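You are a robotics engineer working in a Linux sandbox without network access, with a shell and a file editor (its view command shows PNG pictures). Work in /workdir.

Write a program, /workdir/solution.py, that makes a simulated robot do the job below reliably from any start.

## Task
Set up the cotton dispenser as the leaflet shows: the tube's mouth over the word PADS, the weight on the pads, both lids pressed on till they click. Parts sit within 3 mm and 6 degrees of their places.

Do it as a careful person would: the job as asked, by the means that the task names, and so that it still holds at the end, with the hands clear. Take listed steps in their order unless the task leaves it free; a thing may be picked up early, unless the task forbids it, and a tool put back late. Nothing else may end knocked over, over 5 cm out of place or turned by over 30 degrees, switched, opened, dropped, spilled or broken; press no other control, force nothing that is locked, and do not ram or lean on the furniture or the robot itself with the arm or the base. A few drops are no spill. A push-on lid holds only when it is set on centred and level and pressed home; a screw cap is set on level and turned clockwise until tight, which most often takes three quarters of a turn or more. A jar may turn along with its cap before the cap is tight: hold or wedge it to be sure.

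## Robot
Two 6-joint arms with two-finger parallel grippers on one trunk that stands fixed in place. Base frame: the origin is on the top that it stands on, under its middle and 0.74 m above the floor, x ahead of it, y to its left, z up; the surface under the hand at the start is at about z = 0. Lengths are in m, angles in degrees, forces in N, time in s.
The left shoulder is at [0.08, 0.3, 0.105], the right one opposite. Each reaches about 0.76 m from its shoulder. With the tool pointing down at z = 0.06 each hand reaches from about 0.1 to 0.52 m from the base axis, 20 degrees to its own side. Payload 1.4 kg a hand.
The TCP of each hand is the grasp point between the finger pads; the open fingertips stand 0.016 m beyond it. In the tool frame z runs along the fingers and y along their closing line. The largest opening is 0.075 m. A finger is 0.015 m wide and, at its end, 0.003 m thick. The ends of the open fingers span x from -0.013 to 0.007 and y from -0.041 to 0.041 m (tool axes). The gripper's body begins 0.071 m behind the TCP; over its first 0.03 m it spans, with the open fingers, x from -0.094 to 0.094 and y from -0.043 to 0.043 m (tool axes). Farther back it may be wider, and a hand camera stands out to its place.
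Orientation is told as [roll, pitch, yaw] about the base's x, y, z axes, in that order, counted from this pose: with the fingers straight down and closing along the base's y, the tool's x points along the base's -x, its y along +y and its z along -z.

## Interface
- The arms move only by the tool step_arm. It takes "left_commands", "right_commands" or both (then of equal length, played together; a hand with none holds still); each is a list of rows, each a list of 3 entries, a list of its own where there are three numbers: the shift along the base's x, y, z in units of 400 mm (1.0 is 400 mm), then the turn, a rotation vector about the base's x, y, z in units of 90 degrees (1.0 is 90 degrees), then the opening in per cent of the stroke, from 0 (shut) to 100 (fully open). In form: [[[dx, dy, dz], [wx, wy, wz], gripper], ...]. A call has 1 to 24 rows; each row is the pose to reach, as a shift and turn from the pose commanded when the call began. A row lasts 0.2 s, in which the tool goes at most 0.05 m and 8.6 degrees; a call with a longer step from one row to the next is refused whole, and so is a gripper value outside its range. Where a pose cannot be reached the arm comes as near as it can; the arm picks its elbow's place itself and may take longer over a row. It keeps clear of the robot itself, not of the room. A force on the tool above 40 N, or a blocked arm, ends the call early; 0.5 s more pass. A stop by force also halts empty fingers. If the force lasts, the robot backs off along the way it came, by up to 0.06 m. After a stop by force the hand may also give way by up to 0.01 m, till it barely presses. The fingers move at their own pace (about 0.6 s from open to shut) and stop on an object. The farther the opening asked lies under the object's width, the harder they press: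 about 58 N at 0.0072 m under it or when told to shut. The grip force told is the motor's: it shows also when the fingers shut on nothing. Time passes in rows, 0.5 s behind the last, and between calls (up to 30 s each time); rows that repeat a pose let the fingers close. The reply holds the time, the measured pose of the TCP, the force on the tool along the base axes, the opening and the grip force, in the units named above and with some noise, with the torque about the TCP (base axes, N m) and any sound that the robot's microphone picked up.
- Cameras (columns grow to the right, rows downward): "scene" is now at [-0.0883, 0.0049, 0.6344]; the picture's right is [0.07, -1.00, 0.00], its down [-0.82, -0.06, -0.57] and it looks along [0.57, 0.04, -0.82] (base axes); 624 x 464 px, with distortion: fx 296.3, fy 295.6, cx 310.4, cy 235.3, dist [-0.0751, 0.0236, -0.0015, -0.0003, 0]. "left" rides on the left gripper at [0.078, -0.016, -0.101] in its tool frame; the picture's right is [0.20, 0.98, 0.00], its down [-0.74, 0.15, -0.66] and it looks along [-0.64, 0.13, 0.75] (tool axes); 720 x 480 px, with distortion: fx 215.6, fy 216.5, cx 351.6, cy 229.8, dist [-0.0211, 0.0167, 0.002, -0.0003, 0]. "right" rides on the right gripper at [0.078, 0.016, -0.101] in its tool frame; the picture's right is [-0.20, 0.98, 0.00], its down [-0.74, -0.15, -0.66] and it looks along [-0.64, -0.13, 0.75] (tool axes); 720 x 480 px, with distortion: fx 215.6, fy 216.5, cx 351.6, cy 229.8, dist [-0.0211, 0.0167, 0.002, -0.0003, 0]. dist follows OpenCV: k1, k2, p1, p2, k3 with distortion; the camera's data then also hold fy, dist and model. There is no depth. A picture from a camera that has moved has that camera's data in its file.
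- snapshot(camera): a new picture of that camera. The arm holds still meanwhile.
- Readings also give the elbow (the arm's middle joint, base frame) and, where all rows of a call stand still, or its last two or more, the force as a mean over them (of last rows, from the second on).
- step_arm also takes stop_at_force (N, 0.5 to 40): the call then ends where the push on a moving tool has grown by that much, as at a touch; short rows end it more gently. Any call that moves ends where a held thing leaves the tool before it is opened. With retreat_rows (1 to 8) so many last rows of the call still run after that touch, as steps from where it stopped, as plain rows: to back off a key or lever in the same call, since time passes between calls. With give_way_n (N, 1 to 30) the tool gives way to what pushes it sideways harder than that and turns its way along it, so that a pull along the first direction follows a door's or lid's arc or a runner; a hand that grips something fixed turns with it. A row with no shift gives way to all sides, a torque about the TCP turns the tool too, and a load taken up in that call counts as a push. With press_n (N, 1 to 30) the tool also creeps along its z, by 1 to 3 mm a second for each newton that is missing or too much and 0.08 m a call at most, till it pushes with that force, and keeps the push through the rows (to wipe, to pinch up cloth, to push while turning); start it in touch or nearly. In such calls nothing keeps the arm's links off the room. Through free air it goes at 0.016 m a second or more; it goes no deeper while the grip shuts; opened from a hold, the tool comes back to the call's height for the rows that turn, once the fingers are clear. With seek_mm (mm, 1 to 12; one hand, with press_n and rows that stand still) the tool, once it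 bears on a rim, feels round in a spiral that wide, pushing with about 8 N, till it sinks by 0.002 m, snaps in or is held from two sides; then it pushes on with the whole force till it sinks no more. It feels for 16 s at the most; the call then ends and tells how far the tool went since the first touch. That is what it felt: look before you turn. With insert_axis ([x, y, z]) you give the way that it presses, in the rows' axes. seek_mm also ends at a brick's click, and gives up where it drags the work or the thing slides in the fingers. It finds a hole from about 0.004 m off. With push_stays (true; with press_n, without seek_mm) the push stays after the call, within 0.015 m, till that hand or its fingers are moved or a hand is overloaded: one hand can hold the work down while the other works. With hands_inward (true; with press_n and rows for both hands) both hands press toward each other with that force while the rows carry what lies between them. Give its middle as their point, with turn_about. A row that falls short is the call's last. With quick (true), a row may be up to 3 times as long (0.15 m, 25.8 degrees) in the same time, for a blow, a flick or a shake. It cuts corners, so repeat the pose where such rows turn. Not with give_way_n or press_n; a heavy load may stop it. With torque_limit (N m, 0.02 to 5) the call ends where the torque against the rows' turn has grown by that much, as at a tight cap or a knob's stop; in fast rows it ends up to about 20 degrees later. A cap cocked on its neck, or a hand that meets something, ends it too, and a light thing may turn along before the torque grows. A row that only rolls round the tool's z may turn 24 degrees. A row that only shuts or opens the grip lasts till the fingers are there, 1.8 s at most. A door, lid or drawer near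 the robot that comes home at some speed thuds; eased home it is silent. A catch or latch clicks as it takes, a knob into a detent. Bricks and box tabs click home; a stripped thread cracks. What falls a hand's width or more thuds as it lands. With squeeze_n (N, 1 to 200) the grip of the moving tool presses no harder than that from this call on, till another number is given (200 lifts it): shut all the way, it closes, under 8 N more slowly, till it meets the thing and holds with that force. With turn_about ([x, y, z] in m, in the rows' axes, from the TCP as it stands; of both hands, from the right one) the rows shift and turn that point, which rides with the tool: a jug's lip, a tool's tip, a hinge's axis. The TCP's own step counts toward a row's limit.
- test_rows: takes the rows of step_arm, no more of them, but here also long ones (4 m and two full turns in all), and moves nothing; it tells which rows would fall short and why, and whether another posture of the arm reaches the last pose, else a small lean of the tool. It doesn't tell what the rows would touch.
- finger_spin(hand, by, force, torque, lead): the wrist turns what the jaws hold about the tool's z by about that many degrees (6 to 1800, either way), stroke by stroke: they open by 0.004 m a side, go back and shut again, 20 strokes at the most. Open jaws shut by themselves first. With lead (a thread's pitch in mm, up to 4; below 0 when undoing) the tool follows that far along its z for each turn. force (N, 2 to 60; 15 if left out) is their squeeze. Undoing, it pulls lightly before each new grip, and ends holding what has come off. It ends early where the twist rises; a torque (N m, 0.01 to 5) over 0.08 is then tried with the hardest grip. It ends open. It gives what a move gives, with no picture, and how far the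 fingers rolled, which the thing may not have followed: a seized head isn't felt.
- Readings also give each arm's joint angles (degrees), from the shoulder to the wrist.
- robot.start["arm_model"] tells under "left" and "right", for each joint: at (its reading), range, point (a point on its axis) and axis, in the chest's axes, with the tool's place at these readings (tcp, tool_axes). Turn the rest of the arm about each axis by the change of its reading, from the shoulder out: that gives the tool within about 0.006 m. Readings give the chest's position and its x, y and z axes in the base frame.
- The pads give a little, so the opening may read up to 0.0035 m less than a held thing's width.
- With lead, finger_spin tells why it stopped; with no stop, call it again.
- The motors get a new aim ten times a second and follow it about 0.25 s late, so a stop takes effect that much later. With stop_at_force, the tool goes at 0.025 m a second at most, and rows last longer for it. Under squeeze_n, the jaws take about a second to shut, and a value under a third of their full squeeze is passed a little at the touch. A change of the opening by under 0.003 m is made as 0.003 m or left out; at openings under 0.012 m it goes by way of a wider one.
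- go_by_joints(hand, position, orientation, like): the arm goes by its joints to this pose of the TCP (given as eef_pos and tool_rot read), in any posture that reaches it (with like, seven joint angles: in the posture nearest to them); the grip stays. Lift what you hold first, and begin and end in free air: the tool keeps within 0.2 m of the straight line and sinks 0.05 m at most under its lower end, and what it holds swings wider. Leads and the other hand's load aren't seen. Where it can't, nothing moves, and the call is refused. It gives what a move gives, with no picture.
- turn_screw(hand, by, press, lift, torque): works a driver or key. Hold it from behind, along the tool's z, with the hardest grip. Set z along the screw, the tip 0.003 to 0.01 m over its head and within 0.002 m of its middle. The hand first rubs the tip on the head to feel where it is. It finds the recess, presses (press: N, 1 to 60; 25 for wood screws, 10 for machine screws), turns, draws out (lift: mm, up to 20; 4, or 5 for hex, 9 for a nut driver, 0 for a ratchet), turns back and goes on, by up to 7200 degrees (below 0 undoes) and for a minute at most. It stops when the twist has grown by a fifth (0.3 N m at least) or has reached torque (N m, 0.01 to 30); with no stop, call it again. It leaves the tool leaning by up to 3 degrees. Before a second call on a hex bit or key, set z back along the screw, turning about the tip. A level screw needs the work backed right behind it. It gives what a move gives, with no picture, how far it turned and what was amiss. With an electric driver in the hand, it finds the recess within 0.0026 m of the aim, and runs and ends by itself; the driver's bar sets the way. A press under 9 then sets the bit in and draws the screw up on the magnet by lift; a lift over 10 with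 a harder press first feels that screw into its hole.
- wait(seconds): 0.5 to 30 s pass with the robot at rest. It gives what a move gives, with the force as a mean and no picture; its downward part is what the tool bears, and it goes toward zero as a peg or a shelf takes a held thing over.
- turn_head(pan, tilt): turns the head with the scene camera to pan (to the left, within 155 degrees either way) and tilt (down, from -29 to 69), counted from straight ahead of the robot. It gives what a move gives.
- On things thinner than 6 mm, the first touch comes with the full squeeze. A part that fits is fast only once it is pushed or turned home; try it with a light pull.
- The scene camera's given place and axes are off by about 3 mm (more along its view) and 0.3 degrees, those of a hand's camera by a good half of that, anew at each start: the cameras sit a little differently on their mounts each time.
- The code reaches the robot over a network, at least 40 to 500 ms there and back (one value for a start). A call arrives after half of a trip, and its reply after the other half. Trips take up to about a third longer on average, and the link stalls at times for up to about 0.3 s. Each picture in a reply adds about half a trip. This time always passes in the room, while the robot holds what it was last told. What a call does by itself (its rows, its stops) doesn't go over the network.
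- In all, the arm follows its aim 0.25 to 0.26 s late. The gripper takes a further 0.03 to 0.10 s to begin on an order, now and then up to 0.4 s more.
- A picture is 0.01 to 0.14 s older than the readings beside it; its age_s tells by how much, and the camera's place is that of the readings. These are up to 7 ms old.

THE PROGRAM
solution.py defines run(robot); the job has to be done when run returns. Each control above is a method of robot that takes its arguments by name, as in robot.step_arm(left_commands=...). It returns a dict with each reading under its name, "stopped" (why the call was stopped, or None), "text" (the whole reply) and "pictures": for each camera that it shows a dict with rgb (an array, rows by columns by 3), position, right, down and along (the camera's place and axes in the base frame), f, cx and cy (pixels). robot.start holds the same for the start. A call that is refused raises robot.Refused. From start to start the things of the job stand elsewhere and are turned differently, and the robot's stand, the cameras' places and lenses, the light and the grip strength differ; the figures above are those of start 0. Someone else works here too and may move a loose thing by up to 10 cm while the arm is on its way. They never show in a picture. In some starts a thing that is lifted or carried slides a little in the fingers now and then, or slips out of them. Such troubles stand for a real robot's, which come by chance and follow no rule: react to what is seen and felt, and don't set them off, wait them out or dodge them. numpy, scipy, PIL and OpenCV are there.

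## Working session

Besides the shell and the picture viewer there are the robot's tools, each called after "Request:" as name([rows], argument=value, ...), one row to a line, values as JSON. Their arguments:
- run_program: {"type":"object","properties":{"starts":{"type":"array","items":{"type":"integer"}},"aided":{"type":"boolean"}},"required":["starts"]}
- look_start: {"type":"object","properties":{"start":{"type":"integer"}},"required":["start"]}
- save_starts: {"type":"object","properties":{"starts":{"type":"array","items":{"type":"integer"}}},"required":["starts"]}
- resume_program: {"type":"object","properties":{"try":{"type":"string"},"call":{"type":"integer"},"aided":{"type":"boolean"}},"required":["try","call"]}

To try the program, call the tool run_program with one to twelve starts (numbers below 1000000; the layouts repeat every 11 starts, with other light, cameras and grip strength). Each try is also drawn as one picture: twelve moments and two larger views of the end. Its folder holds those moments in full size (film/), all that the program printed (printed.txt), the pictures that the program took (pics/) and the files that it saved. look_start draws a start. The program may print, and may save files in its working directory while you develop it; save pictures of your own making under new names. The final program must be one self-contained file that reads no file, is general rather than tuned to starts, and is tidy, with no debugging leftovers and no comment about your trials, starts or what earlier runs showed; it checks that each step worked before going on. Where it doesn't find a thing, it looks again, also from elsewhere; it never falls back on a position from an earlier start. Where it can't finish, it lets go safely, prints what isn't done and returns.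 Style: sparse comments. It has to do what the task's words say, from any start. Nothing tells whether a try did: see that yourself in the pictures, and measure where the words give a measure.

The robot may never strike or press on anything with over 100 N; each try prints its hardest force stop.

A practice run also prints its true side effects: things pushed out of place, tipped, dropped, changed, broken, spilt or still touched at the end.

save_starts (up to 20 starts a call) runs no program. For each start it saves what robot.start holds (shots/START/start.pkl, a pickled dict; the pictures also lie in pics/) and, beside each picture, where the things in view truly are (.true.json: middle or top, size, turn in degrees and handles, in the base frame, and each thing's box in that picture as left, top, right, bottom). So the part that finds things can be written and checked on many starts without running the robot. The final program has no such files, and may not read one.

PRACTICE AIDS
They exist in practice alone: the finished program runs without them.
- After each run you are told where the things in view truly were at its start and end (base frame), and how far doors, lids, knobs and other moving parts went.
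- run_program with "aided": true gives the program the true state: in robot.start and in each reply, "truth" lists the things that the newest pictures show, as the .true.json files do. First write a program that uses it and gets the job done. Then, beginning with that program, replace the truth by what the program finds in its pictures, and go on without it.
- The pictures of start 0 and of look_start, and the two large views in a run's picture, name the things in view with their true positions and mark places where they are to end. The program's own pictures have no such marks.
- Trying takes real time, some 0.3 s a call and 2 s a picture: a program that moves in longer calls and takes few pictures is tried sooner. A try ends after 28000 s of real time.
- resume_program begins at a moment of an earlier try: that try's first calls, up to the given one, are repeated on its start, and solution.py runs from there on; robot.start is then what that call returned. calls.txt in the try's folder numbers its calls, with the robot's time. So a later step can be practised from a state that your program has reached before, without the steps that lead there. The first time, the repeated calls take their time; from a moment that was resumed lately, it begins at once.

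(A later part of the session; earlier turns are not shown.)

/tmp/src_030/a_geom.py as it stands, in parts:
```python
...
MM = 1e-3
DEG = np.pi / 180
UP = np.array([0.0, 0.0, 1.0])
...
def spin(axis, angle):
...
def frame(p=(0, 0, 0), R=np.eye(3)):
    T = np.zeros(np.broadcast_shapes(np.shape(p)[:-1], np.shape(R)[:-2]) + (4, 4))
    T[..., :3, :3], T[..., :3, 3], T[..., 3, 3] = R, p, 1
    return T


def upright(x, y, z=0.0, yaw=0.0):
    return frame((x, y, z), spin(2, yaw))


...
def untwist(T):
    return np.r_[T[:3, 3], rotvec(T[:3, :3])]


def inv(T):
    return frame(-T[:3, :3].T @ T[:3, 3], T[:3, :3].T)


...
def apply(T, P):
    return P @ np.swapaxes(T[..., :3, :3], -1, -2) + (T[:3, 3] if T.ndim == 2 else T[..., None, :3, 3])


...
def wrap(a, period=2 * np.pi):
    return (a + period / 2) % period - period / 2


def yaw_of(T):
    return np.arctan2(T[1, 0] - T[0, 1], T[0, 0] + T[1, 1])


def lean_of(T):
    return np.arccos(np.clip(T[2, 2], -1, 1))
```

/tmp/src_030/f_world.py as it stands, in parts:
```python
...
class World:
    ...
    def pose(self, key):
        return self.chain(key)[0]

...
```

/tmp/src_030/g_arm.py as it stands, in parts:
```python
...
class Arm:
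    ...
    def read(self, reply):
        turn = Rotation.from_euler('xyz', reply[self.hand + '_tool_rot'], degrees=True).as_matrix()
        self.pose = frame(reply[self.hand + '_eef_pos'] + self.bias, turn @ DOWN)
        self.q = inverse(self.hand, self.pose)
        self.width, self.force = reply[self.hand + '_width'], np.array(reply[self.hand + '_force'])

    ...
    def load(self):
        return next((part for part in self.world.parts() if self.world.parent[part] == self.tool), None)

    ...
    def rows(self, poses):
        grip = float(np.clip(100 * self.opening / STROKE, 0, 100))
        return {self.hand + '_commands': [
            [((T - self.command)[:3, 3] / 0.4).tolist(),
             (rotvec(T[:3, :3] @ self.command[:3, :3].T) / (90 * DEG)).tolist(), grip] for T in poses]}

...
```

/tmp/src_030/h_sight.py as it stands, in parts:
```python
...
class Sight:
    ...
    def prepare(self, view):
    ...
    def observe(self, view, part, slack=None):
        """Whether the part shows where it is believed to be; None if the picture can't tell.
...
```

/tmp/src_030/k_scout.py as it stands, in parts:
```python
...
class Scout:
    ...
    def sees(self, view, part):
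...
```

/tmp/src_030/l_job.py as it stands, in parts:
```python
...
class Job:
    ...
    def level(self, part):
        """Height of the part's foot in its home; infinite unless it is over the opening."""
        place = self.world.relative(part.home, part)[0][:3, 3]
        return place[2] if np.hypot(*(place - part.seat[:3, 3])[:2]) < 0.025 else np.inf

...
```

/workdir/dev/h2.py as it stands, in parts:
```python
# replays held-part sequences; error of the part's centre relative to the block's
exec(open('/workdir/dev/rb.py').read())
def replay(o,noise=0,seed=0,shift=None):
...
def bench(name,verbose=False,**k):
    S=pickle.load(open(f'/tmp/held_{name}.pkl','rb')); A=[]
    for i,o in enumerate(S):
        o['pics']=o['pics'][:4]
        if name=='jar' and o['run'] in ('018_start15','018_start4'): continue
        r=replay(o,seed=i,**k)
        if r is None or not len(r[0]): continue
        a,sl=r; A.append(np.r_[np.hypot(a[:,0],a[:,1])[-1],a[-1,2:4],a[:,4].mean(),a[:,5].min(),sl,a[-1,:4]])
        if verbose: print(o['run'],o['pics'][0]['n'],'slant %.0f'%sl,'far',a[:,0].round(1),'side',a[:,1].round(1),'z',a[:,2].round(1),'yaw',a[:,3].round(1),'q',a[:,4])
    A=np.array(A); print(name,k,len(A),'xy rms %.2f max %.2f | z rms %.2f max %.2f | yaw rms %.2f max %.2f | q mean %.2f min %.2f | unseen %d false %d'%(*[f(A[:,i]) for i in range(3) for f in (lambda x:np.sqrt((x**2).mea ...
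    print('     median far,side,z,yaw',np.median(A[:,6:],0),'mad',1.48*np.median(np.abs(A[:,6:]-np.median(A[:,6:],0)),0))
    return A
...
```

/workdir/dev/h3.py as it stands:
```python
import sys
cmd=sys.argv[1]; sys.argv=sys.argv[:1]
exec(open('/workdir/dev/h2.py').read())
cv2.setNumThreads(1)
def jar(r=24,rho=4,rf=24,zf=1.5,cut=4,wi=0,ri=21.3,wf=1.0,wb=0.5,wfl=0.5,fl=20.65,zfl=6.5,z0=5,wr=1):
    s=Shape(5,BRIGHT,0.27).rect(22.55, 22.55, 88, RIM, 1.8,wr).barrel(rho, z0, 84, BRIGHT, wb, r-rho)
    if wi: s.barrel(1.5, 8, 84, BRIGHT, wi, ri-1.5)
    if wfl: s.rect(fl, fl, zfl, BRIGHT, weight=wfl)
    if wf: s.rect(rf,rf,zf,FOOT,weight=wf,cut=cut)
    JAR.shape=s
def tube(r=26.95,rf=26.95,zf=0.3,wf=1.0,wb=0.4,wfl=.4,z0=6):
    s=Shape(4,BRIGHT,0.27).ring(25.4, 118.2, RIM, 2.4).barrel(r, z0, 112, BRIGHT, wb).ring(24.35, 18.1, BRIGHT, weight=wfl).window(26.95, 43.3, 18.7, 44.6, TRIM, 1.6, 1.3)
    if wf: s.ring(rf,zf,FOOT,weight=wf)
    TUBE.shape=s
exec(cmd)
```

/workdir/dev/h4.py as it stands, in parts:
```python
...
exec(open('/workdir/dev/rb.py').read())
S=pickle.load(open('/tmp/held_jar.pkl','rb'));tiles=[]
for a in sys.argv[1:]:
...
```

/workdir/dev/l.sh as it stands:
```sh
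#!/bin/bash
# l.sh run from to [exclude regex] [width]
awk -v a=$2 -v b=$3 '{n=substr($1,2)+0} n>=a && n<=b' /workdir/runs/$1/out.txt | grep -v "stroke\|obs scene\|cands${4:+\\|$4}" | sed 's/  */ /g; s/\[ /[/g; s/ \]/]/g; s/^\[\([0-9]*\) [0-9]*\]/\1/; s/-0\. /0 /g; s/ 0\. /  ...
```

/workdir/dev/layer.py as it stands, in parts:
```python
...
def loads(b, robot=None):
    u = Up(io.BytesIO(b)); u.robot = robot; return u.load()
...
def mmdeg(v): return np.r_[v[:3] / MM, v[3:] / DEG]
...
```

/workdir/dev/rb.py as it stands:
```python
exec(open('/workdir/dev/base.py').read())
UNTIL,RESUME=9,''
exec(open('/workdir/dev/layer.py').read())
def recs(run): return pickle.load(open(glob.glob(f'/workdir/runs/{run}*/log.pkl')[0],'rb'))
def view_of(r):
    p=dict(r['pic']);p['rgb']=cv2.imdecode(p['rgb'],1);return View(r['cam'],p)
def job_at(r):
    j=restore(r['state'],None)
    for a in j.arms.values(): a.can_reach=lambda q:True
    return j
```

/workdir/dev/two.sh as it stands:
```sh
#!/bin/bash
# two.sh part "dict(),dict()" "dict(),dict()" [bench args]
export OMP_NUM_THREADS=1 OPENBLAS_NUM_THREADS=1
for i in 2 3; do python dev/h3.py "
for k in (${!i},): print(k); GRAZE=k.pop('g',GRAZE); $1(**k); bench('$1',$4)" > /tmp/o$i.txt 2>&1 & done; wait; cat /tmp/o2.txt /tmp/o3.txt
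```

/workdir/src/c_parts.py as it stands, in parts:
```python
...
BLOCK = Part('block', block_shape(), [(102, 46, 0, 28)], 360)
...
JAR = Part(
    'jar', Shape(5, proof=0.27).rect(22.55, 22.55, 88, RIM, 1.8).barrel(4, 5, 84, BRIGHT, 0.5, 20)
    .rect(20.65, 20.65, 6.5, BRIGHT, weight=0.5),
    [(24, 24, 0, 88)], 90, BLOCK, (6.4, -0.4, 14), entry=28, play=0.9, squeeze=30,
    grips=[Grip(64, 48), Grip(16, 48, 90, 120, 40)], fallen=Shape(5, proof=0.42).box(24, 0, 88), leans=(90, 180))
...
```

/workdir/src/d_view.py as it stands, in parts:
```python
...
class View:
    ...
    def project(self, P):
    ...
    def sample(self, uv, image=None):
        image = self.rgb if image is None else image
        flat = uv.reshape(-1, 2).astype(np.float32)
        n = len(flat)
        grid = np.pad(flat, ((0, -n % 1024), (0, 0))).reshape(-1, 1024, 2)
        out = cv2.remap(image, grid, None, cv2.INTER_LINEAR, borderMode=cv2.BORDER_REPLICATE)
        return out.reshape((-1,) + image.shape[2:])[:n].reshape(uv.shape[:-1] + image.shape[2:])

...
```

```bash
cd /workdir && cat > dev/h5.py <<'EOF'
# mean gradient profiles on the near face of the held jar at its true pose
exec(open('/workdir/dev/rb.py').read())
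S=pickle.load(open('/tmp/held_jar.pkl','rb'));rows=[]
for o in S:
    if o['run'] in ('018_start15','018_start4'): continue
    r=o['pics'][0];j=job_at(r);w=j.world;p=JAR
    if getattr(j.arms[r['cam']],'hold',p.grip) is not p.grip or j.level(p)==np.inf: continue
    v=j.sight.prepare(view_of(r));j.scout.sees(v,BLOCK);E0=w.pose(p);j.sight.observe(v,JAR)
    T=loads(r['truth']);b=T[BLOCK];Tb=upright(*b['centre'],b['yaw']*DEG)@frame(-UP*.014);Eb=w.pose(BLOCK)
    c=apply(Eb@inv(Tb),np.array(T[p]['centre']));E=w.pose(p)
    dy=wrap(yaw_of(E)-yaw_of(Eb)-(T[p]['yaw']-b['yaw'])*DEG,p.period)
    Tt=frame(c,spin(2,-dy)@E[:3,:3])@frame(-UP*.044);M=inv(w.pose(v.name))@Tt
    eye=inv(M)[:3,3];k=upright(0,0,0,round(np.arctan2(eye[0],-eye[1])/(90*DEG))*90*DEG);M=M@k;eye=inv(M)[:3,3]/MM
    g=v.rgb.mean(2);sx=-np.sign(eye[0])
    def prof(f,ts,us):
        P=np.array([[f(t,u) for u in us] for t in ts],float)*MM*[sx,1,1]
        return np.gradient(v.sample(v.project(apply(M,P.reshape(-1,3))).reshape(len(ts),-1,2),g).mean(1))
    t=np.arange(-4,4.01,.1);us=np.linspace(-15,15,20)
    P=[prof(lambda t,u:(u,-24,1+t),t,us),prof(lambda t,u:(u,-21,6.5+t),t,us),-prof(lambda t,u:(u,21,6.5+t),t,us),-prof(lambda t,u:(21+t,u,6.5),t,us),
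       prof(lambda t,u:(-23+t,-20,25+u),t,us),prof(lambda t,u:(-23+t,-20,55+u),t,us),-prof(lambda t,u:(23+t,-21.5,25+u),t,us),-prof(lambda t,u:(23+t,-21.5,55+u),t,us)]
    rows.append((eye[2],o['run'],r['n'],r['cam'],P,mmdeg(untwist(inv(Tt@k)@E0@k)),mmdeg(untwist(inv(Tt@k)@E@k)),T[p].get('tilt'),lean_of(E)/DEG))
rows.sort(key=lambda r:r[0])
im=np.zeros((len(rows)*16,8*170+170,3),np.uint8)
for i,(z,run,n,cam,P,e0,e1,ti,le) in enumerate(rows):
    print('%.0f'%z,run,n,cam,'prior',e0.round(1),'post',e1.round(1),ti,'%.1f'%le)
    cv2.putText(im,'%.0f %s %d'%(z,run.replace('start',''),n),(0,i*16+12),0,.45,(0,255,0))
    for k,q in enumerate(P):
        s=np.repeat(q/np.abs(q).max(),2);im[i*16:i*16+15,170+k*170:170+k*170+162]=np.stack([255*s.clip(0)-200*s.clip(None,0),255*s.clip(0),255*s.clip(0)],1)
        im[i*16+13:i*16+16,171+k*170:171+k*170+162:20]=(0,0,255)
cv2.imwrite('v/a.png',im)
EOF
python dev/h5.py
```

```text
72 027_start37 533 right prior [ 0.7  5.3 -2.1 -0.1  0.3 -0.5] post [ 0.5  4.7 -3.1 -0.  -0.   0.2] 2 1.3
72 027_start37 661 right prior [-0.2  2.  -1.5 -0.3 -0.7  0.8] post [ 0.1  2.8 -1.8 -0.  -0.   1.3] 1 1.2
72 027_start37 352 right prior [-0.9 -0.7 -0.7  0.  -0.   1.3] post [-0.9 -0.7 -0.7  0.  -0.   1.3] 178 1.6
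73 027_start37 613 right prior [ 0.3  0.6 -0.6 -0.4 -0.4  0.6] post [ 0.6  1.2 -0.9 -0.  -0.   1.3] 1 0.5
75 018_start7 367 right prior [ 5.9 -0.9  1.1 -0.1 -1.2  1.6] post [ 1.7 -2.   0.7 -0.  -0.   1.2] 1 2.0
75 021_start26 169 right prior [-0.7  0.1 -0.1 -0.4 -0.5 -0.4] post [ 0.   1.2 -0.5 -0.  -0.   0.4] 1 0.4
78 030_start48 183 right prior [ 0.1  0.1 -1.1 -0.5 -0.2  0.7] post [ 0.8  1.5 -1.3 -0.  -0.   0.9] 1 0.5
97 030_start40 201 right prior [ 0.2 -0.  -0.  -0.2  0.9 -0.1] post [-0.4  0.3 -0.1 -0.   0.  -1.2] 2 1.6
97 018_start14 200 right prior [-1.3 -0.7 -0.7 -0.5  0.4  0.6] post [-0.7  0.9 -0.7  0.   0.  -0.5] 2 1.0
102 021_start29 219 right prior [-1.  -0.2  3.6 -0.1 -0.2  0.2] post [-1.5  0.2  3.6 -0.  -0.1  2.9] 1 1.0
107 030_start42 303 right prior [-0.9  1.3 -1.4 -0.1 -0.2  0.8] post [-0.1  2.  -1.1  0.   0.  -0. ] 1 0.8
108 030_start42 387 right prior [ 1.5  1.2 -0.7  0.  -0.   0.8] post [ 0.4  1.4 -0.5  0.   0.  -0.7] 1 1.0
108 030_start41 235 right prior [-0.2 -0.2 -1.   0.   0.  -0.2] post [-0.2 -0.2 -1.   0.   0.  -0.2] 1 1.1
109 030_start47 164 right prior [-0.1 -1.5  6.3 -1.5 -0.4 -0.1] post [ 0.7  1.7  5.5 -0.   0.   1.5] 2 1.2
110 030_start42 208 right prior [-0.3  0.9 -0.4 -0.1 -0.1  0.9] post [-0.5  1.3 -0.5 -0.  -0.   0.2] 1 1.1
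110 021_start30 228 right prior [ 0.9 -0.7 -0.4  0.   0.2  0.4] post [ 0.7 -0.  -0.1 -0.   0.  -0.1] 1 1.7
114 018_start7 183 right prior [-0.1 -1.7  3.7 -0.   0.  -0. ] post [-0.1 -1.7  3.7 -0.   0.  -0. ] 1 0.8
119 027_start34 196 right prior [-1.9  0.2 -1.   0.1  0.8 -0.4] post [-0.7  0.5 -0.9 -0.   0.  -1.6] 1 1.3
119 018_start9 185 right prior [-0.5 -1.2 -0.1 -0.2  0.   1.1] post [-0.2  0.2  0.1  0.  -0.   1.4] 1 1.1
120 030_start45 163 right prior [ 0.9 -1.3  0.4  0.   0.4 -0.7] post [ 0.4 -0.5  0.3 -0.   0.  -1.3] 1 1.1
121 018_start13 180 right prior [-1.9  1.  -0.8  0.3  0.9  0.3] post [-0.7  1.2 -0.8 -0.   0.  -1.5] 2 2.2
121 030_start46 256 right prior [ 0.9  1.4 -0.5  0.2  0.5 -0.1] post [ 0.4  1.  -0.5 -0.   0.  -0.6] 2 2.0
128 027_start39 257 right prior [-0.6  0.5 -1.8  0.2  0.3 -0.2] post [-0.2  1.  -1.4 -0.   0.  -0.3] 1 1.4
129 018_start8 227 right prior [-2.1 -4.4  1.8 -2.2  0.8  0. ] post [-0.3 -0.6 -0.1 -0.  -0.  -0.5] 1 1.4
129 021_start27 381 right prior [-1.3  0.8 -0.5  0.   0.6 -1. ] post [-0.4  1.5 -0.6 -0.   0.  -1.9] 1 1.0
130 020_start22 194 right prior [-1.2  0.3 -0.3  0.   0.6 -0.6] post [-0.3  0.9 -0.2 -0.   0.  -0.4] 0 0.5
131 027_start38 188 right prior [-0.4  0.3 -0.7 -0.   0.3 -0.7] post [-0.   0.8 -0.3 -0.   0.  -0.9] 1 1.1
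131 030_start44 184 right prior [-2.1  0.5 -0.3  0.   0.7  0.3] post [-0.3  1.2 -0.2  0.  -0.   0.1] 1 1.0
131 027_start33 238 right prior [ 1.1 -0.1 -0.7 -0.1  0.5 -1.5] post [ 0.6  0.4 -0.7 -0.   0.  -1.1] 0 0.7
132 030_start49 266 right prior [-2.8  0.2 -1.   0.1  1.   0.5] post [-0.   0.8 -1.1 -0.   0.  -1. ] 2 2.2
132 018_start12 198 right prior [-2.4 -0.3 -0.1 -0.   0.8 -0.1] post [-0.3  0.3 -0.1 -0.   0.  -0.8] 1 1.2
132 030_start50 204 right prior [ 0.4  1.2 -0.9  0.2  0.7  0.9] post [ 0.2  1.  -0.4  0.  -0.   0.1] 2 1.9
132 018_start11 260 right prior [-0.5  0.7 -0.4  0.3  0.6  0.2] post [ 0.5  1.3 -0.5  0.  -0.   0. ] 1 1.6
132 021_start28 170 right prior [ 0.3 -0.4 -0.7  0.   0.4  0. ] post [ 0.2 -0.5 -0.2 -0.   0.  -0.2] 1 1.1
142 018_start6 197 right prior [ 1.4 -0.1 -0.4 -0.1  0.2 -0.4] post [ 0.3 -0.  -0.2 -0.   0.  -0.9] 1 0.9
143 030_start43 196 right prior [-3.1 -0.7  0.1  0.   0.9 -0.3] post [-0.8  0.1 -0.1 -0.   0.  -0.7] 1 1.4
144 018_start5 221 right prior [ 0.8 -0.2 -0.4  0.   0.3 -0.3] post [ 0.4  0.4 -0.2 -0.  -0.  -0.7] 1 1.6
146 020_start21 208 right prior [-1.1 -1.5  6.2 -0.  -0.   0.1] post [-1.1 -1.5  6.2 -0.  -0.   0.1] 1 1.1
149 018_start10 225 right prior [-1.2 -0.7 -0.   0.2  0.7 -0. ] post [ 0.2 -0.5 -0.5 -0.   0.  -0.1] 1 1.2
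149 027_start32 254 right prior [ 0.8 -0.9  5.8  0.   0.  -0.2] post [ 0.8 -0.9  5.8  0.   0.  -0.2] 1 0.9
```

View /workdir/v/a.png

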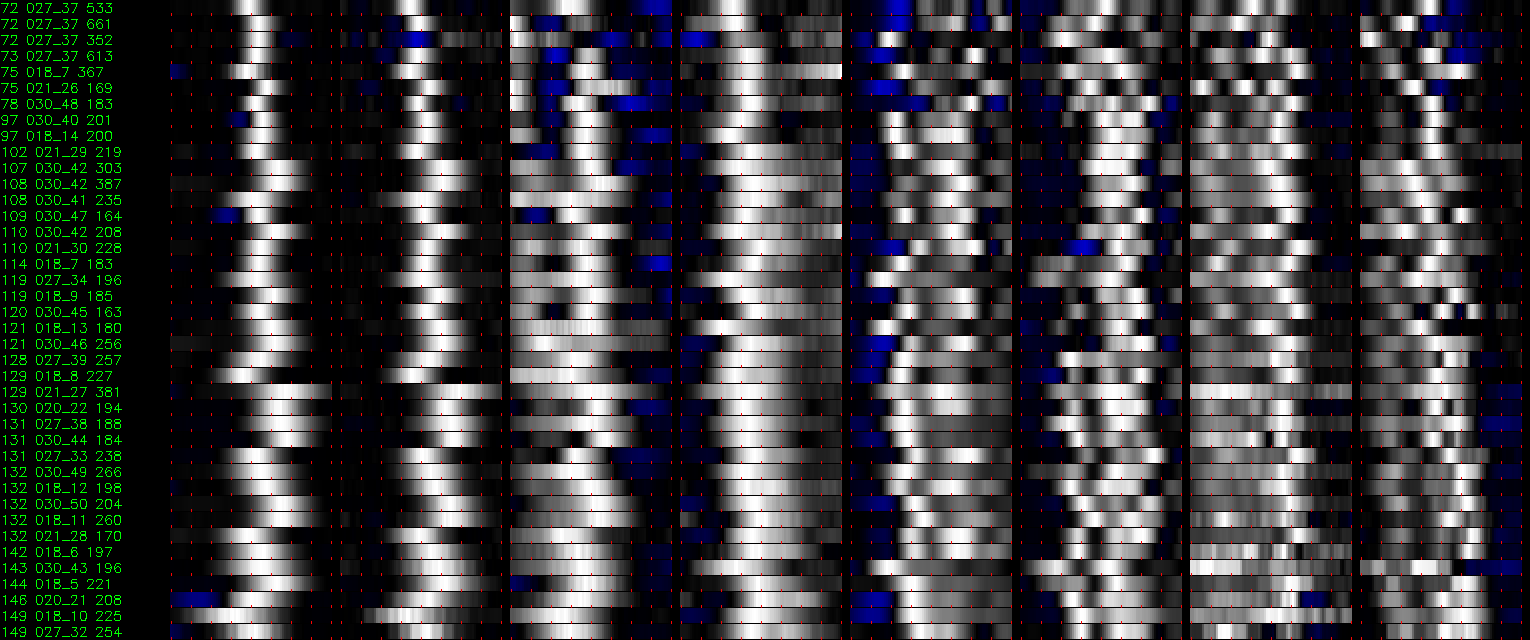

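```bash
cd /workdir && python - <<'EOF'
s=open('dev/h3.py').read()
s=s.replace("rf=24,zf=1.5,cut=4,wi=0,ri=21.3,","rf=23.4,zf=1,cut=4,wi=.3,ri=21.3,").replace("wf=1.0,wb=0.5","wf=1.0,wb=0.3")
open('dev/h3.py','w').write(s)
s=open('dev/h2.py').read()
s=s.replace("'018_start4'): continue","'018_start4') or (o['run'],o['pics'][0]['n'])==('027_start37',352): continue").replace("if verbose: print","if verbose and np.hypot(a[:,0],a[:,1]).max()>verbose: print")
open('dev/h2.py','w').write(s)
EOF
time dev/two.sh jar "dict(),dict(fl=20.5,zfl=6.3),dict(g=.17),dict(wi=0,g=.17)" "dict(g=.17,r=24.2,ri=21.5),dict(g=.17,zf=1.2,zfl=6.7),dict(g=.17,wb=.15,wi=.15),dict(g=.17,wb=.5,wi=.5,zf=1.2,zfl=6.7)" 2.2
```

```text
{}
021_start29 219 slant 46 far [-3.  -3.1 -3.2 -2.4] side [0.9 0.9 1.1 1.6] z [3.  2.1 2.1 3. ] yaw [0.4 0.2 0.3 0.2] q [0.43 0.46 0.48 0.49]
027_start37 533 slant 54 far [3.6 4.5 5.  4.9] side [0.  0.6 0.7 0.8] z [-2.7 -2.  -2.3 -3. ] yaw [-1.  -1.2 -1.  -0.8] q [0.44 0.47 0.45 0.45]
027_start37 661 slant 54 far [3.  2.7 3.3 3.6] side [0.9 0.4 0.2 0.3] z [-1.8 -1.9 -2.  -1.7] yaw [-0.7 -0.4 -0.5 -0.6] q [0.46 0.45 0.47 0.48]
jar {} 39 xy rms 1.47 max 5.00 | z rms 1.05 max 3.03 | yaw rms 0.63 max 1.32 | q mean 0.53 min 0.35 | unseen 0 false 0
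     median far,side,z,yaw [ 0.68  0.3  -0.6  -0.42] mad [0.62 0.36 0.45 0.33]
{'fl': 20.5, 'zfl': 6.3}
021_start29 219 slant 45 far [-3.  -3.  -3.1 -2.3] side [0.8 0.8 1.  1.5] z [2.9 2.  1.9 2.8] yaw [ 0.2 -0.   0.  -0.1] q [0.46 0.46 0.5  0.5 ]
027_start37 533 slant 54 far [3.2 4.1 4.5 4.4] side [0.1 0.7 0.7 0.8] z [-2.4 -1.7 -1.9 -2.7] yaw [-1.2 -1.2 -1.1 -0.9] q [0.44 0.46 0.44 0.43]
027_start37 661 slant 53 far [2.7 2.2 2.8 2.9] side [0.8 0.3 0.1 0.2] z [-1.6 -1.7 -1.6 -1.3] yaw [-0.6 -0.2 -0.3 -0.4] q [0.45 0.45 0.46 0.46]
jar {} 39 xy rms 1.33 max 4.48 | z rms 0.95 max 2.77 | yaw rms 0.68 max 1.49 | q mean 0.53 min 0.35 | unseen 0 false 0
     median far,side,z,yaw [ 0.65  0.26 -0.59 -0.44] mad [0.52 0.34 0.45 0.38]
{'g': 0.17}
027_start37 533 slant 54 far [3.6 4.5 5.  4.9] side [0.  0.6 0.7 0.8] z [-2.7 -2.  -2.3 -3. ] yaw [-1.  -1.2 -1.  -0.8] q [0.44 0.47 0.45 0.45]
027_start37 661 slant 54 far [3.  2.7 3.3 3.6] side [0.9 0.4 0.2 0.3] z [-1.8 -1.9 -2.  -1.7] yaw [-0.7 -0.4 -0.5 -0.6] q [0.46 0.45 0.47 0.48]
jar {} 39 xy rms 1.41 max 5.00 | z rms 0.94 max 3.03 | yaw rms 0.64 max 1.32 | q mean 0.55 min 0.42 | unseen 0 false 0
     median far,side,z,yaw [ 0.68  0.33 -0.66 -0.44] mad [0.62 0.38 0.4  0.35]
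{'wi': 0, 'g': 0.17}
027_start37 533 slant 54 far [3.6 4.6 5.  4.9] side [-0.5 -0.1 -0.   0.1] z [-2.7 -2.  -2.2 -3. ] yaw [-0.   0.1  0.2  0.4] q [0.51 0.56 0.5  0.52]
027_start37 613 slant 52 far [3.6 3.1] side [-0.  -0.1] z [-2.4 -2.4] yaw [-0.8 -0.7] q [0.51 0.52]
027_start37 661 slant 54 far [3.  2.5 3.1 3.3] side [ 0.1 -0.4 -0.5 -0.4] z [-1.8 -1.8 -1.8 -1.5] yaw [0.8 1.2 0.9 0.8] q [0.53 0.53 0.55 0.56]
030_start47 164 slant 43 far [2.2 1.8 1.8] side [-0.6 -0.9 -0.3] z [-2.2 -2.6 -2.6] yaw [0.8 0.9 1. ] q [0.57 0.6  0.61]
jar {} 39 xy rms 1.53 max 4.91 | z rms 1.10 max 2.96 | yaw rms 0.70 max 1.34 | q mean 0.58 min 0.45 | unseen 0 false 0
     median far,side,z,yaw [ 0.75  0.23 -0.73 -0.38] mad [0.61 0.47 0.49 0.59]
{'g': 0.17, 'r': 24.2, 'ri': 21.5}
027_start37 533 slant 54 far [3.7 4.7 5.2 5.2] side [0.2 0.7 0.7 0.8] z [-2.8 -2.2 -2.4 -3.2] yaw [-1.2 -1.3 -1.1 -0.9] q [0.46 0.45 0.45 0.45]
027_start37 661 slant 54 far [2.9 2.5 3.1 3.3] side [ 0.7  0.1 -0.1 -0. ] z [-1.8 -1.8 -1.8 -1.6] yaw [-0.4  0.1  0.  -0. ] q [0.45 0.45 0.45 0.46]
jar {} 39 xy rms 1.48 max 5.26 | z rms 1.01 max 3.19 | yaw rms 0.66 max 1.94 | q mean 0.54 min 0.42 | unseen 0 false 0
     median far,side,z,yaw [ 0.8   0.28 -0.78 -0.29] mad [0.48 0.39 0.34 0.35]
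{'g': 0.17, 'zf': 1.2, 'zfl': 6.7}
027_start37 533 slant 54 far [3.4 4.4 4.9 4.9] side [0.1 0.6 0.7 0.8] z [-2.8 -2.2 -2.4 -3.2] yaw [-1.1 -1.2 -1.  -0.8] q [0.44 0.47 0.45 0.45]
027_start37 661 slant 54 far [2.8 2.5 3.2 3.5] side [0.9 0.4 0.2 0.3] z [-1.9 -2.  -2.1 -1.9] yaw [-0.7 -0.4 -0.5 -0.6] q [0.45 0.45 0.47 0.48]
jar {} 39 xy rms 1.35 max 4.91 | z rms 0.97 max 3.17 | yaw rms 0.62 max 1.22 | q mean 0.55 min 0.42 | unseen 0 false 0
     median far,side,z,yaw [ 0.53  0.32 -0.65 -0.39] mad [0.59 0.37 0.37 0.38]
{'g': 0.17, 'wb': 0.15, 'wi': 0.15}
027_start37 533 slant 54 far [3.6 4.6 5.  5. ] side [-0.1  0.3  0.4  0.6] z [-2.7 -2.  -2.3 -3. ] yaw [-0.7 -0.7 -0.6 -0.4] q [0.5  0.53 0.5  0.49]
027_start37 613 slant 53 far [3.4 3. ] side [-0.2 -0.2] z [-2.2 -2.3] yaw [-0.6 -0.5] q [0.49 0.5 ]
027_start37 661 slant 54 far [2.9 2.5 3.1 3.4] side [ 0.4 -0.2 -0.3 -0.2] z [-1.8 -1.8 -1.8 -1.6] yaw [0.2 0.7 0.5 0.4] q [0.5  0.51 0.54 0.55]
jar {} 39 xy rms 1.49 max 4.98 | z rms 1.02 max 3.02 | yaw rms 0.62 max 1.36 | q mean 0.58 min 0.45 | unseen 0 false 0
     median far,side,z,yaw [ 0.71  0.29 -0.72 -0.33] mad [0.55 0.4  0.44 0.29]
{'g': 0.17, 'wb': 0.5, 'wi': 0.5, 'zf': 1.2, 'zfl': 6.7}
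027_start37 533 slant 54 far [3.4 4.3 4.9 4.8] side [0.1 0.6 0.7 0.8] z [-2.8 -2.1 -2.4 -3.1] yaw [-1.2 -1.3 -1.1 -0.9] q [0.4  0.41 0.39 0.4 ]
027_start37 661 slant 54 far [3.  2.8 3.4 3.7] side [0.9 0.4 0.3 0.4] z [-2.  -2.2 -2.2 -2. ] yaw [-0.8 -0.5 -0.6 -0.7] q [0.41 0.41 0.4  0.42]
030_start48 183 slant 52 far [3.8 3.8] side [-1.6 -1.2] z [-3.  -3.5] yaw [2.1 2.2] q [0.41 0.38]
jar {} 39 xy rms 1.47 max 4.85 | z rms 1.06 max 3.49 | yaw rms 0.80 max 2.15 | q mean 0.52 min 0.39 | unseen 0 false 0
     median far,side,z,yaw [ 0.51  0.37 -0.63 -0.46] mad [0.66 0.35 0.34 0.45]
real	1m43.649s
user	3m20.236s
sys	0m1.809s
```

```bash
cd /workdir && time dev/two.sh tube "dict(wf=0),dict(wf=0,g=.17),dict(zf=1,rf=26.5)" "dict(g=.17),dict(zf=1.5,rf=26.5,wf=.6)" 2.2; head -30 dev/f1.py | cut -c1-200; grep -l shot_truth dev/*.py
```

```text
{'wf': 0}
tube {} 37 xy rms 1.00 max 1.84 | z rms 0.99 max 2.65 | yaw rms 0.52 max 1.10 | q mean 0.60 min 0.52 | unseen 0 false 0
     median far,side,z,yaw [-0.43 -0.66  0.72  0.17] mad [0.38 0.51 0.55 0.36]
{'wf': 0, 'g': 0.17}
tube {} 37 xy rms 1.00 max 1.84 | z rms 0.99 max 2.65 | yaw rms 0.52 max 1.10 | q mean 0.60 min 0.52 | unseen 0 false 0
     median far,side,z,yaw [-0.43 -0.66  0.72  0.17] mad [0.38 0.51 0.55 0.36]
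{'zf': 1, 'rf': 26.5}
tube {} 37 xy rms 1.01 max 1.82 | z rms 1.02 max 2.72 | yaw rms 0.57 max 1.10 | q mean 0.63 min 0.56 | unseen 0 false 0
     median far,side,z,yaw [-0.46 -0.65  0.73  0.29] mad [0.38 0.51 0.57 0.36]
{'g': 0.17}
tube {} 37 xy rms 0.98 max 1.85 | z rms 0.99 max 2.61 | yaw rms 0.46 max 1.00 | q mean 0.56 min 0.51 | unseen 0 false 0
     median far,side,z,yaw [-0.33 -0.69  0.76  0.1 ] mad [0.39 0.5  0.61 0.36]
{'zf': 1.5, 'rf': 26.5, 'wf': 0.6}
tube {} 37 xy rms 1.01 max 1.83 | z rms 1.00 max 2.71 | yaw rms 0.58 max 1.15 | q mean 0.61 min 0.53 | unseen 0 false 0
     median far,side,z,yaw [-0.46 -0.64  0.71  0.29] mad [0.38 0.5  0.59 0.43]
exec(open('/workdir/dev/rb.py').read())
import sys
D.out=sys.stdout
run,name=sys.argv[1],sys.argv[2]
part=next(p for p in STEPS if p.name.startswith(name))
R=recs(run)
for r in R:
    if r['kind']=='pic' and str(r['n']) in sys.argv[3:]:
        j=job_at(r); D.truth=loads(r['truth']); D.pic=D.n=r['n']
        v=j.sight.prepare(view_of(r))
        j.world.forget(part); j.scout.dropped[part]=np.zeros(3)
        print('---',r['n'],r['cam'],D.truth.get(part))
        ok=j.scout.search(v,part,j.planner.table(0.1))
        if ok: print('lean',lean_of(j.world.pose(part))/DEG, j.world.middle(part)*1000)
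dev/b3.py
dev/base.py
dev/p1.py
dev/s3.py
dev/s4.py
real	1m15.994s
user	2m2.006s
sys	0m1.579s
```

```bash
cd /workdir && export OMP_NUM_THREADS=1 OPENBLAS_NUM_THREADS=1; (python dev/h3.py "
for n in ('pad','weight','round'): bench(n,2.2)" > /tmp/a.txt 2>&1 & python dev/h3.py "
for n in ('bud','square','toner'): bench(n,2.2)" > /tmp/b.txt 2>&1; wait); cat /tmp/a.txt /tmp/b.txt
```

```text
pad {} 32 xy rms 0.84 max 1.45 | z rms 0.82 max 1.72 | yaw rms 0.00 max 0.00 | q mean 0.70 min 0.49 | unseen 0 false 0
     median far,side,z,yaw [-0.49  0.26  0.71 -0.  ] mad [0.52 0.38 0.37 0.  ]
018_start10 123 slant 8 far [-3.8] side [-0.1] z [1.] yaw [0.] q [0.65]
018_start13 107 slant 9 far [-3.2 -3.2 -3.5] side [0.5 0.8 0.2] z [-0.2  0.5  0.5] yaw [0. 0. 0.] q [0.75 0.79 0.8 ]
018_start15 105 slant 8 far [-1.  -3.1] side [0.7 0.1] z [-0.3 -0.4] yaw [ 0. -0.] q [0.66 0.63]
018_start5 129 slant 10 far [-2.9 -4.  -3.6] side [0.6 0.  0.8] z [0.7 1.  1.7] yaw [-0. -0. -0.] q [0.79 0.71 0.79]
020_start21 107 slant 4 far [-2.5 -3.1] side [0.4 0.8] z [-0.4  0.3] yaw [0. 0.] q [0.68 0.62]
027_start32 123 slant 10 far [-3.9 -4.2] side [-0.2  0.3] z [0.8 0.9] yaw [-0.  0.] q [0.64 0.57]
027_start38 120 slant 10 far [-1.5 -4.1 -4.1 -3.5] side [-0.6  0.   0.3 -0. ] z [1.6 0.6 0.7 1.5] yaw [-0. -0. -0. -0.] q [0.57 0.7  0.63 0.67]
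030_start43 124 slant 10 far [-3.2] side [-0.2] z [0.3] yaw [-0.] q [0.64]
030_start46 147 slant 11 far [-3.] side [-0.2] z [-0.4] yaw [-0.] q [0.66]
030_start49 166 slant 4 far [-2.2] side [0.2] z [0.2] yaw [-0.] q [0.79]
weight {} 32 xy rms 2.05 max 4.23 | z rms 0.64 max 1.68 | yaw rms 0.00 max 0.00 | q mean 0.69 min 0.60 | unseen 0 false 0
     median far,side,z,yaw [-0.71  0.12  0.06  0.  ] mad [1.12 0.43 0.68 0.  ]
round {} 31 xy rms 0.76 max 1.55 | z rms 0.77 max 1.74 | yaw rms 0.00 max 0.00 | q mean 0.74 min 0.52 | unseen 0 false 0
     median far,side,z,yaw [ 0.44 -0.13 -0.54  0.  ] mad [0.52 0.42 0.54 0.  ]
018_start12 249 slant 34 far [2.1 1.3] side [ 0.5 -0. ] z [-0.8 -0.7] yaw [ 0. -0.] q [0.77 0.75]
018_start9 557 slant 20 far [-31.3 -31.8 -31.5] side [10.3 10.   8.9] z [3.1 3.3 3.7] yaw [-0. -0. -0.] q [0.76 0.77 0.75]
020_start22 229 slant 34 far [0.4 1.  2.3] side [0.6 0.2 0.2] z [-0.1 -0.3 -1.3] yaw [ 0. -0.  0.] q [0.72 0.74 0.75]
027_start37 696 slant 40 far [1.5 1.1 1.7 2.2] side [-0.1  0.2 -0.1  0.7] z [-1.1 -0.6 -0.8 -1. ] yaw [-0. -0. -0.  0.] q [0.7  0.76 0.69 0.73]
030_start41 272 slant 36 far [1.8 2.2] side [-0.6  0.1] z [ 0.1 -0.3] yaw [0. 0.] q [0.63 0.68]
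030_start44 216 slant 35 far [2.4] side [0.4] z [-0.6] yaw [0.] q [0.71]
bud {} 30 xy rms 6.18 max 32.67 | z rms 1.06 max 3.74 | yaw rms 0.00 max 0.00 | q mean 0.74 min 0.65 | unseen 0 false 0
     median far,side,z,yaw [ 1.56  0.32 -0.59  0.  ] mad [0.48 0.52 0.56 0.  ]
square {} 27 xy rms 0.89 max 1.48 | z rms 0.53 max 1.03 | yaw rms 0.79 max 2.02 | q mean 0.67 min 0.36 | unseen 1 false 0
     median far,side,z,yaw [ 0.15 -0.1   0.04 -0.18] mad [0.74 0.62 0.59 0.53]
030_start43 329 slant 20 far [-2.  -2.  -2.3 -1.9] side [0.2 0.8 0.8 0.7] z [1.6 1.9 2.5 2.8] yaw [1.2 0.7 0.9 0.6] q [0.67 0.66 0.64 0.67]
toner {} 25 xy rms 0.90 max 2.03 | z rms 1.10 max 2.76 | yaw rms 1.11 max 2.17 | q mean 0.71 min 0.56 | unseen 0 false 0
     median far,side,z,yaw [-0.08 -0.13 -0.63  0.89] mad [0.26 0.49 0.56 0.33]
```

```bash
cd /workdir && dev/l.sh 030_start43 112 134 "follow\|stroke" 180; dev/l.sh 027_start38 118 150 "follow\|stroke\|block T" 180; python dev/o6.py 450 4 030_43:124:weight 030_46:147:weight 027_32:123:weight 030_49:166:weight
```

```text
113 obs left block True q0.69 s1 n78 d [1.3 0.8 -0.2 0.1 0 0.2] err [2.8 -1.6 -0.] -0.3
113 obs left weight True q0.61 s4 n57 q0.62 s1 n57 d [-1.1 0.1 0.7 0.1 0.1 0.2] err [1.7 -2. -0.5] 0.0
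115 obs left block True q0.75 s4 n61 d [-1.3 -0.9 0.4 0 0.1 -0.1] err [2.8 -1.7 -0.] -0.3
115 obs left weight True q0.62 s1 n52 q0.63 s1 n52 d [-0.4 -0.2 0.3 0.1 0 0.1] err [1.7 -2.1 -0.4] 0.0
117 trim [2.24 0.16 -6.23 -0.03 -2.96 0.01] -> [0.01 0.56 -0.82 0.08 -0.19 0.06]
117 lower rest [0.6 -0.58 0.82 -0.1 -0.27 -0.06]
119 grip (0, 40) width 12.9 36.0
120 == insert weight real 467s
124 obs left block True q0.74 s1 n198 d [-0.2 -1. 0.2 -0.2 0 -0.1] err [2.8 -1.7 -0.1] -0.3
124 obs left tube True q0.60 s0 n125 d [-0.1 0.1 0.2 0 0 0.] err [2.3 -2.4 1.1] 0.6
124 obs left weight True q0.47 s1 n40 q0.64 s12 n43 d [-2.9 0.1 1.1 -2.5 -4.4 -0.1] err [-0.7 -1.7 1.4] -0.0
131 trim [-2.55 0.86 -4.59 -0.68 -1.31 -0.14] -> [0.6 -0.24 4.25 0.14 -0.02 -0.03]
132 obs left block True q0.74 s4 n193 d [0.6 1. -0.4 0.1 0 0.1] err [2.8 -1.7 -0.1] -0.3
132 obs left tube True q0.59 s1 n130 d [0.1 0 0.3 0.1 0.1 -0.1] err [1.3 -2.4 1.2] 0.6
132 obs left weight True q0.58 s1 n43 q0.60 s1 n42 d [-0.3 0 0.4 -0.2 -0.1 0.] err [-1.7 -0.2 1.9] 0.0
119 !! width 0.0131 0.0128 31.9
120 obs left tube True q0.64 s0 n125 d [0 0 0 0 0 0.] err [-6.2 -3.5 0.4] 0.7
120 obs left weight True q0.37 s10 n44 q0.57 s3 n43 d [-2.2 0.1 -4.5 0.8 1.6 0.] err [-7.9 -4. 2.1] -0.0
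121 trim [-0.39 0.22 -4.59 -0.46 -1.24 0.41] -> [-0.39 0.22 -4.59 -0.46 -1.24 0.41]
122 obs left tube True q0.66 s0 n124 d [0. 0.1 -0.1 -0.1 0 0.] err [-6.2 -3.5 0.4] 0.7
122 obs left weight True q0.63 s0 n43 q0.70 s13 n46 d [-0.4 -0.2 -1.1 -2.2 -6. -0.2] err [-10.3 -2.8 1.1] 0.0
125 trim [0.58 0.56 -3.2 1.66 4.98 0.74] -> [-0.04 0.01 -27.13 0.23 0.51 0.53]
126 obs left tube True q0.57 s0 n126 d [-0.1 0.1 0 0 0 0.1] err [-6.2 -3.5 0.4] 0.7
126 obs left weight True q0.63 s1 n46 q0.63 s0 n46 d [-0.2 0.1 0.3 0.2 -0.2 -0.] err [-10.3 -2.5 1.2] -0.0
127 trim [-0.03 0.11 -3.48 -0.51 -0.76 0.27] -> [-0.03 0.11 -3.48 -0.51 -0.76 0.27]
128 obs left tube True q0.64 s0 n123 d [0. 0 -0.1 0 0 0.] err [-6.2 -3.5 0.4] 0.8
128 obs left weight True q0.67 s0 n46 q0.67 s0 n46 d [-0.1 0 0 0.1 0 -0.] err [-9.8 -3.1 1.9] -0.0
128 trim [0.12 0.39 -3.99 -0.68 -0.83 0.42] -> [0.12 0.39 -3.99 -0.68 -0.83 0.42]
129 bow 1.82 push 0 moved [0.03 1.86 0.01 -0.03 0.01 0.02] F [3.1 -1.4 -0.8]
129 lower rest [0.51 -0.43 -0.73 1.05 1.79 -0.37]
130 lower rest [-1.14 -0.02 1.14 -0.12 0.21 -0.15]
131 lower rest [-1.01 -0.1 1.06 -0.06 0.39 -0.05]
132 obs left tube True q0.61 s0 n133 d [0. -0.1 0 0. 0 0.] err [-6.2 -3.5 0.4] 0.8
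132 obs left weight True q0.54 s0 n46 q0.54 s0 n46 d [0 0 0. 0 0 -0.] err [-10.2 -3.6 1.1] -0.0
133 grip (0.021,) width 20.8 0.1
135 obs left tube True q0.56 s0 n141 d [0.1 0 0.1 0 0 0.] err [-6.2 -3.5 0.5] 0.8
135 obs left weight True q0.53 s2 n61 d [1.1 0.2 0.5 0.2 0.2 -0.] err [-7.3 -3.5 1.5] -0.0
135 == true in block [-61.5 0.5 95.] yaw -0.0 est in home [-0.34 0.96 84.51 -0.12 0.23 44.91]
135 == step round lid real 482s
136 == pick round lid real 484s
137 grip (0.04,) width 40.0 0.0
140 obs left block None d [0. 0 0. 0 0. 0.] err [-6.1 -3.8 -0.] 0.3
140 obs left round lid True q0.81 s0 n110 q0.81 s0 n110 d [0.5 0.1 0.3 0 0 -0.] err [-6.9 -3.2 -0.1] 0.0
142 obs left block None d [0. 0 0. 0 0. 0.] err [-6.1 -3.8 -0.] 0.3
142 obs left round lid True q0.77 s1 n100 q0.77 s0 n100 d [0.1 -0.6 -0.3 0 0.1 0.] err [-6.9 -3.2 -0.1] 0.0
143 trim [1.7 1.28 -8.13 1.38 -2.19 0.21] -> [-0.56 0.53 -5.08 0.63 -0.69 0.11]
144 bow 2.14 push 0 moved [-0.1 1.69 -0.08 0.03 -0.04 -0.03] F [-0.3 3.1 0.2]
144 lower rest [1.44 -0.57 1.28 -0.46 0.33 -0.28]
146 grip (0, 40) width 16.3 31.7
147 == insert round lid real 505s
```

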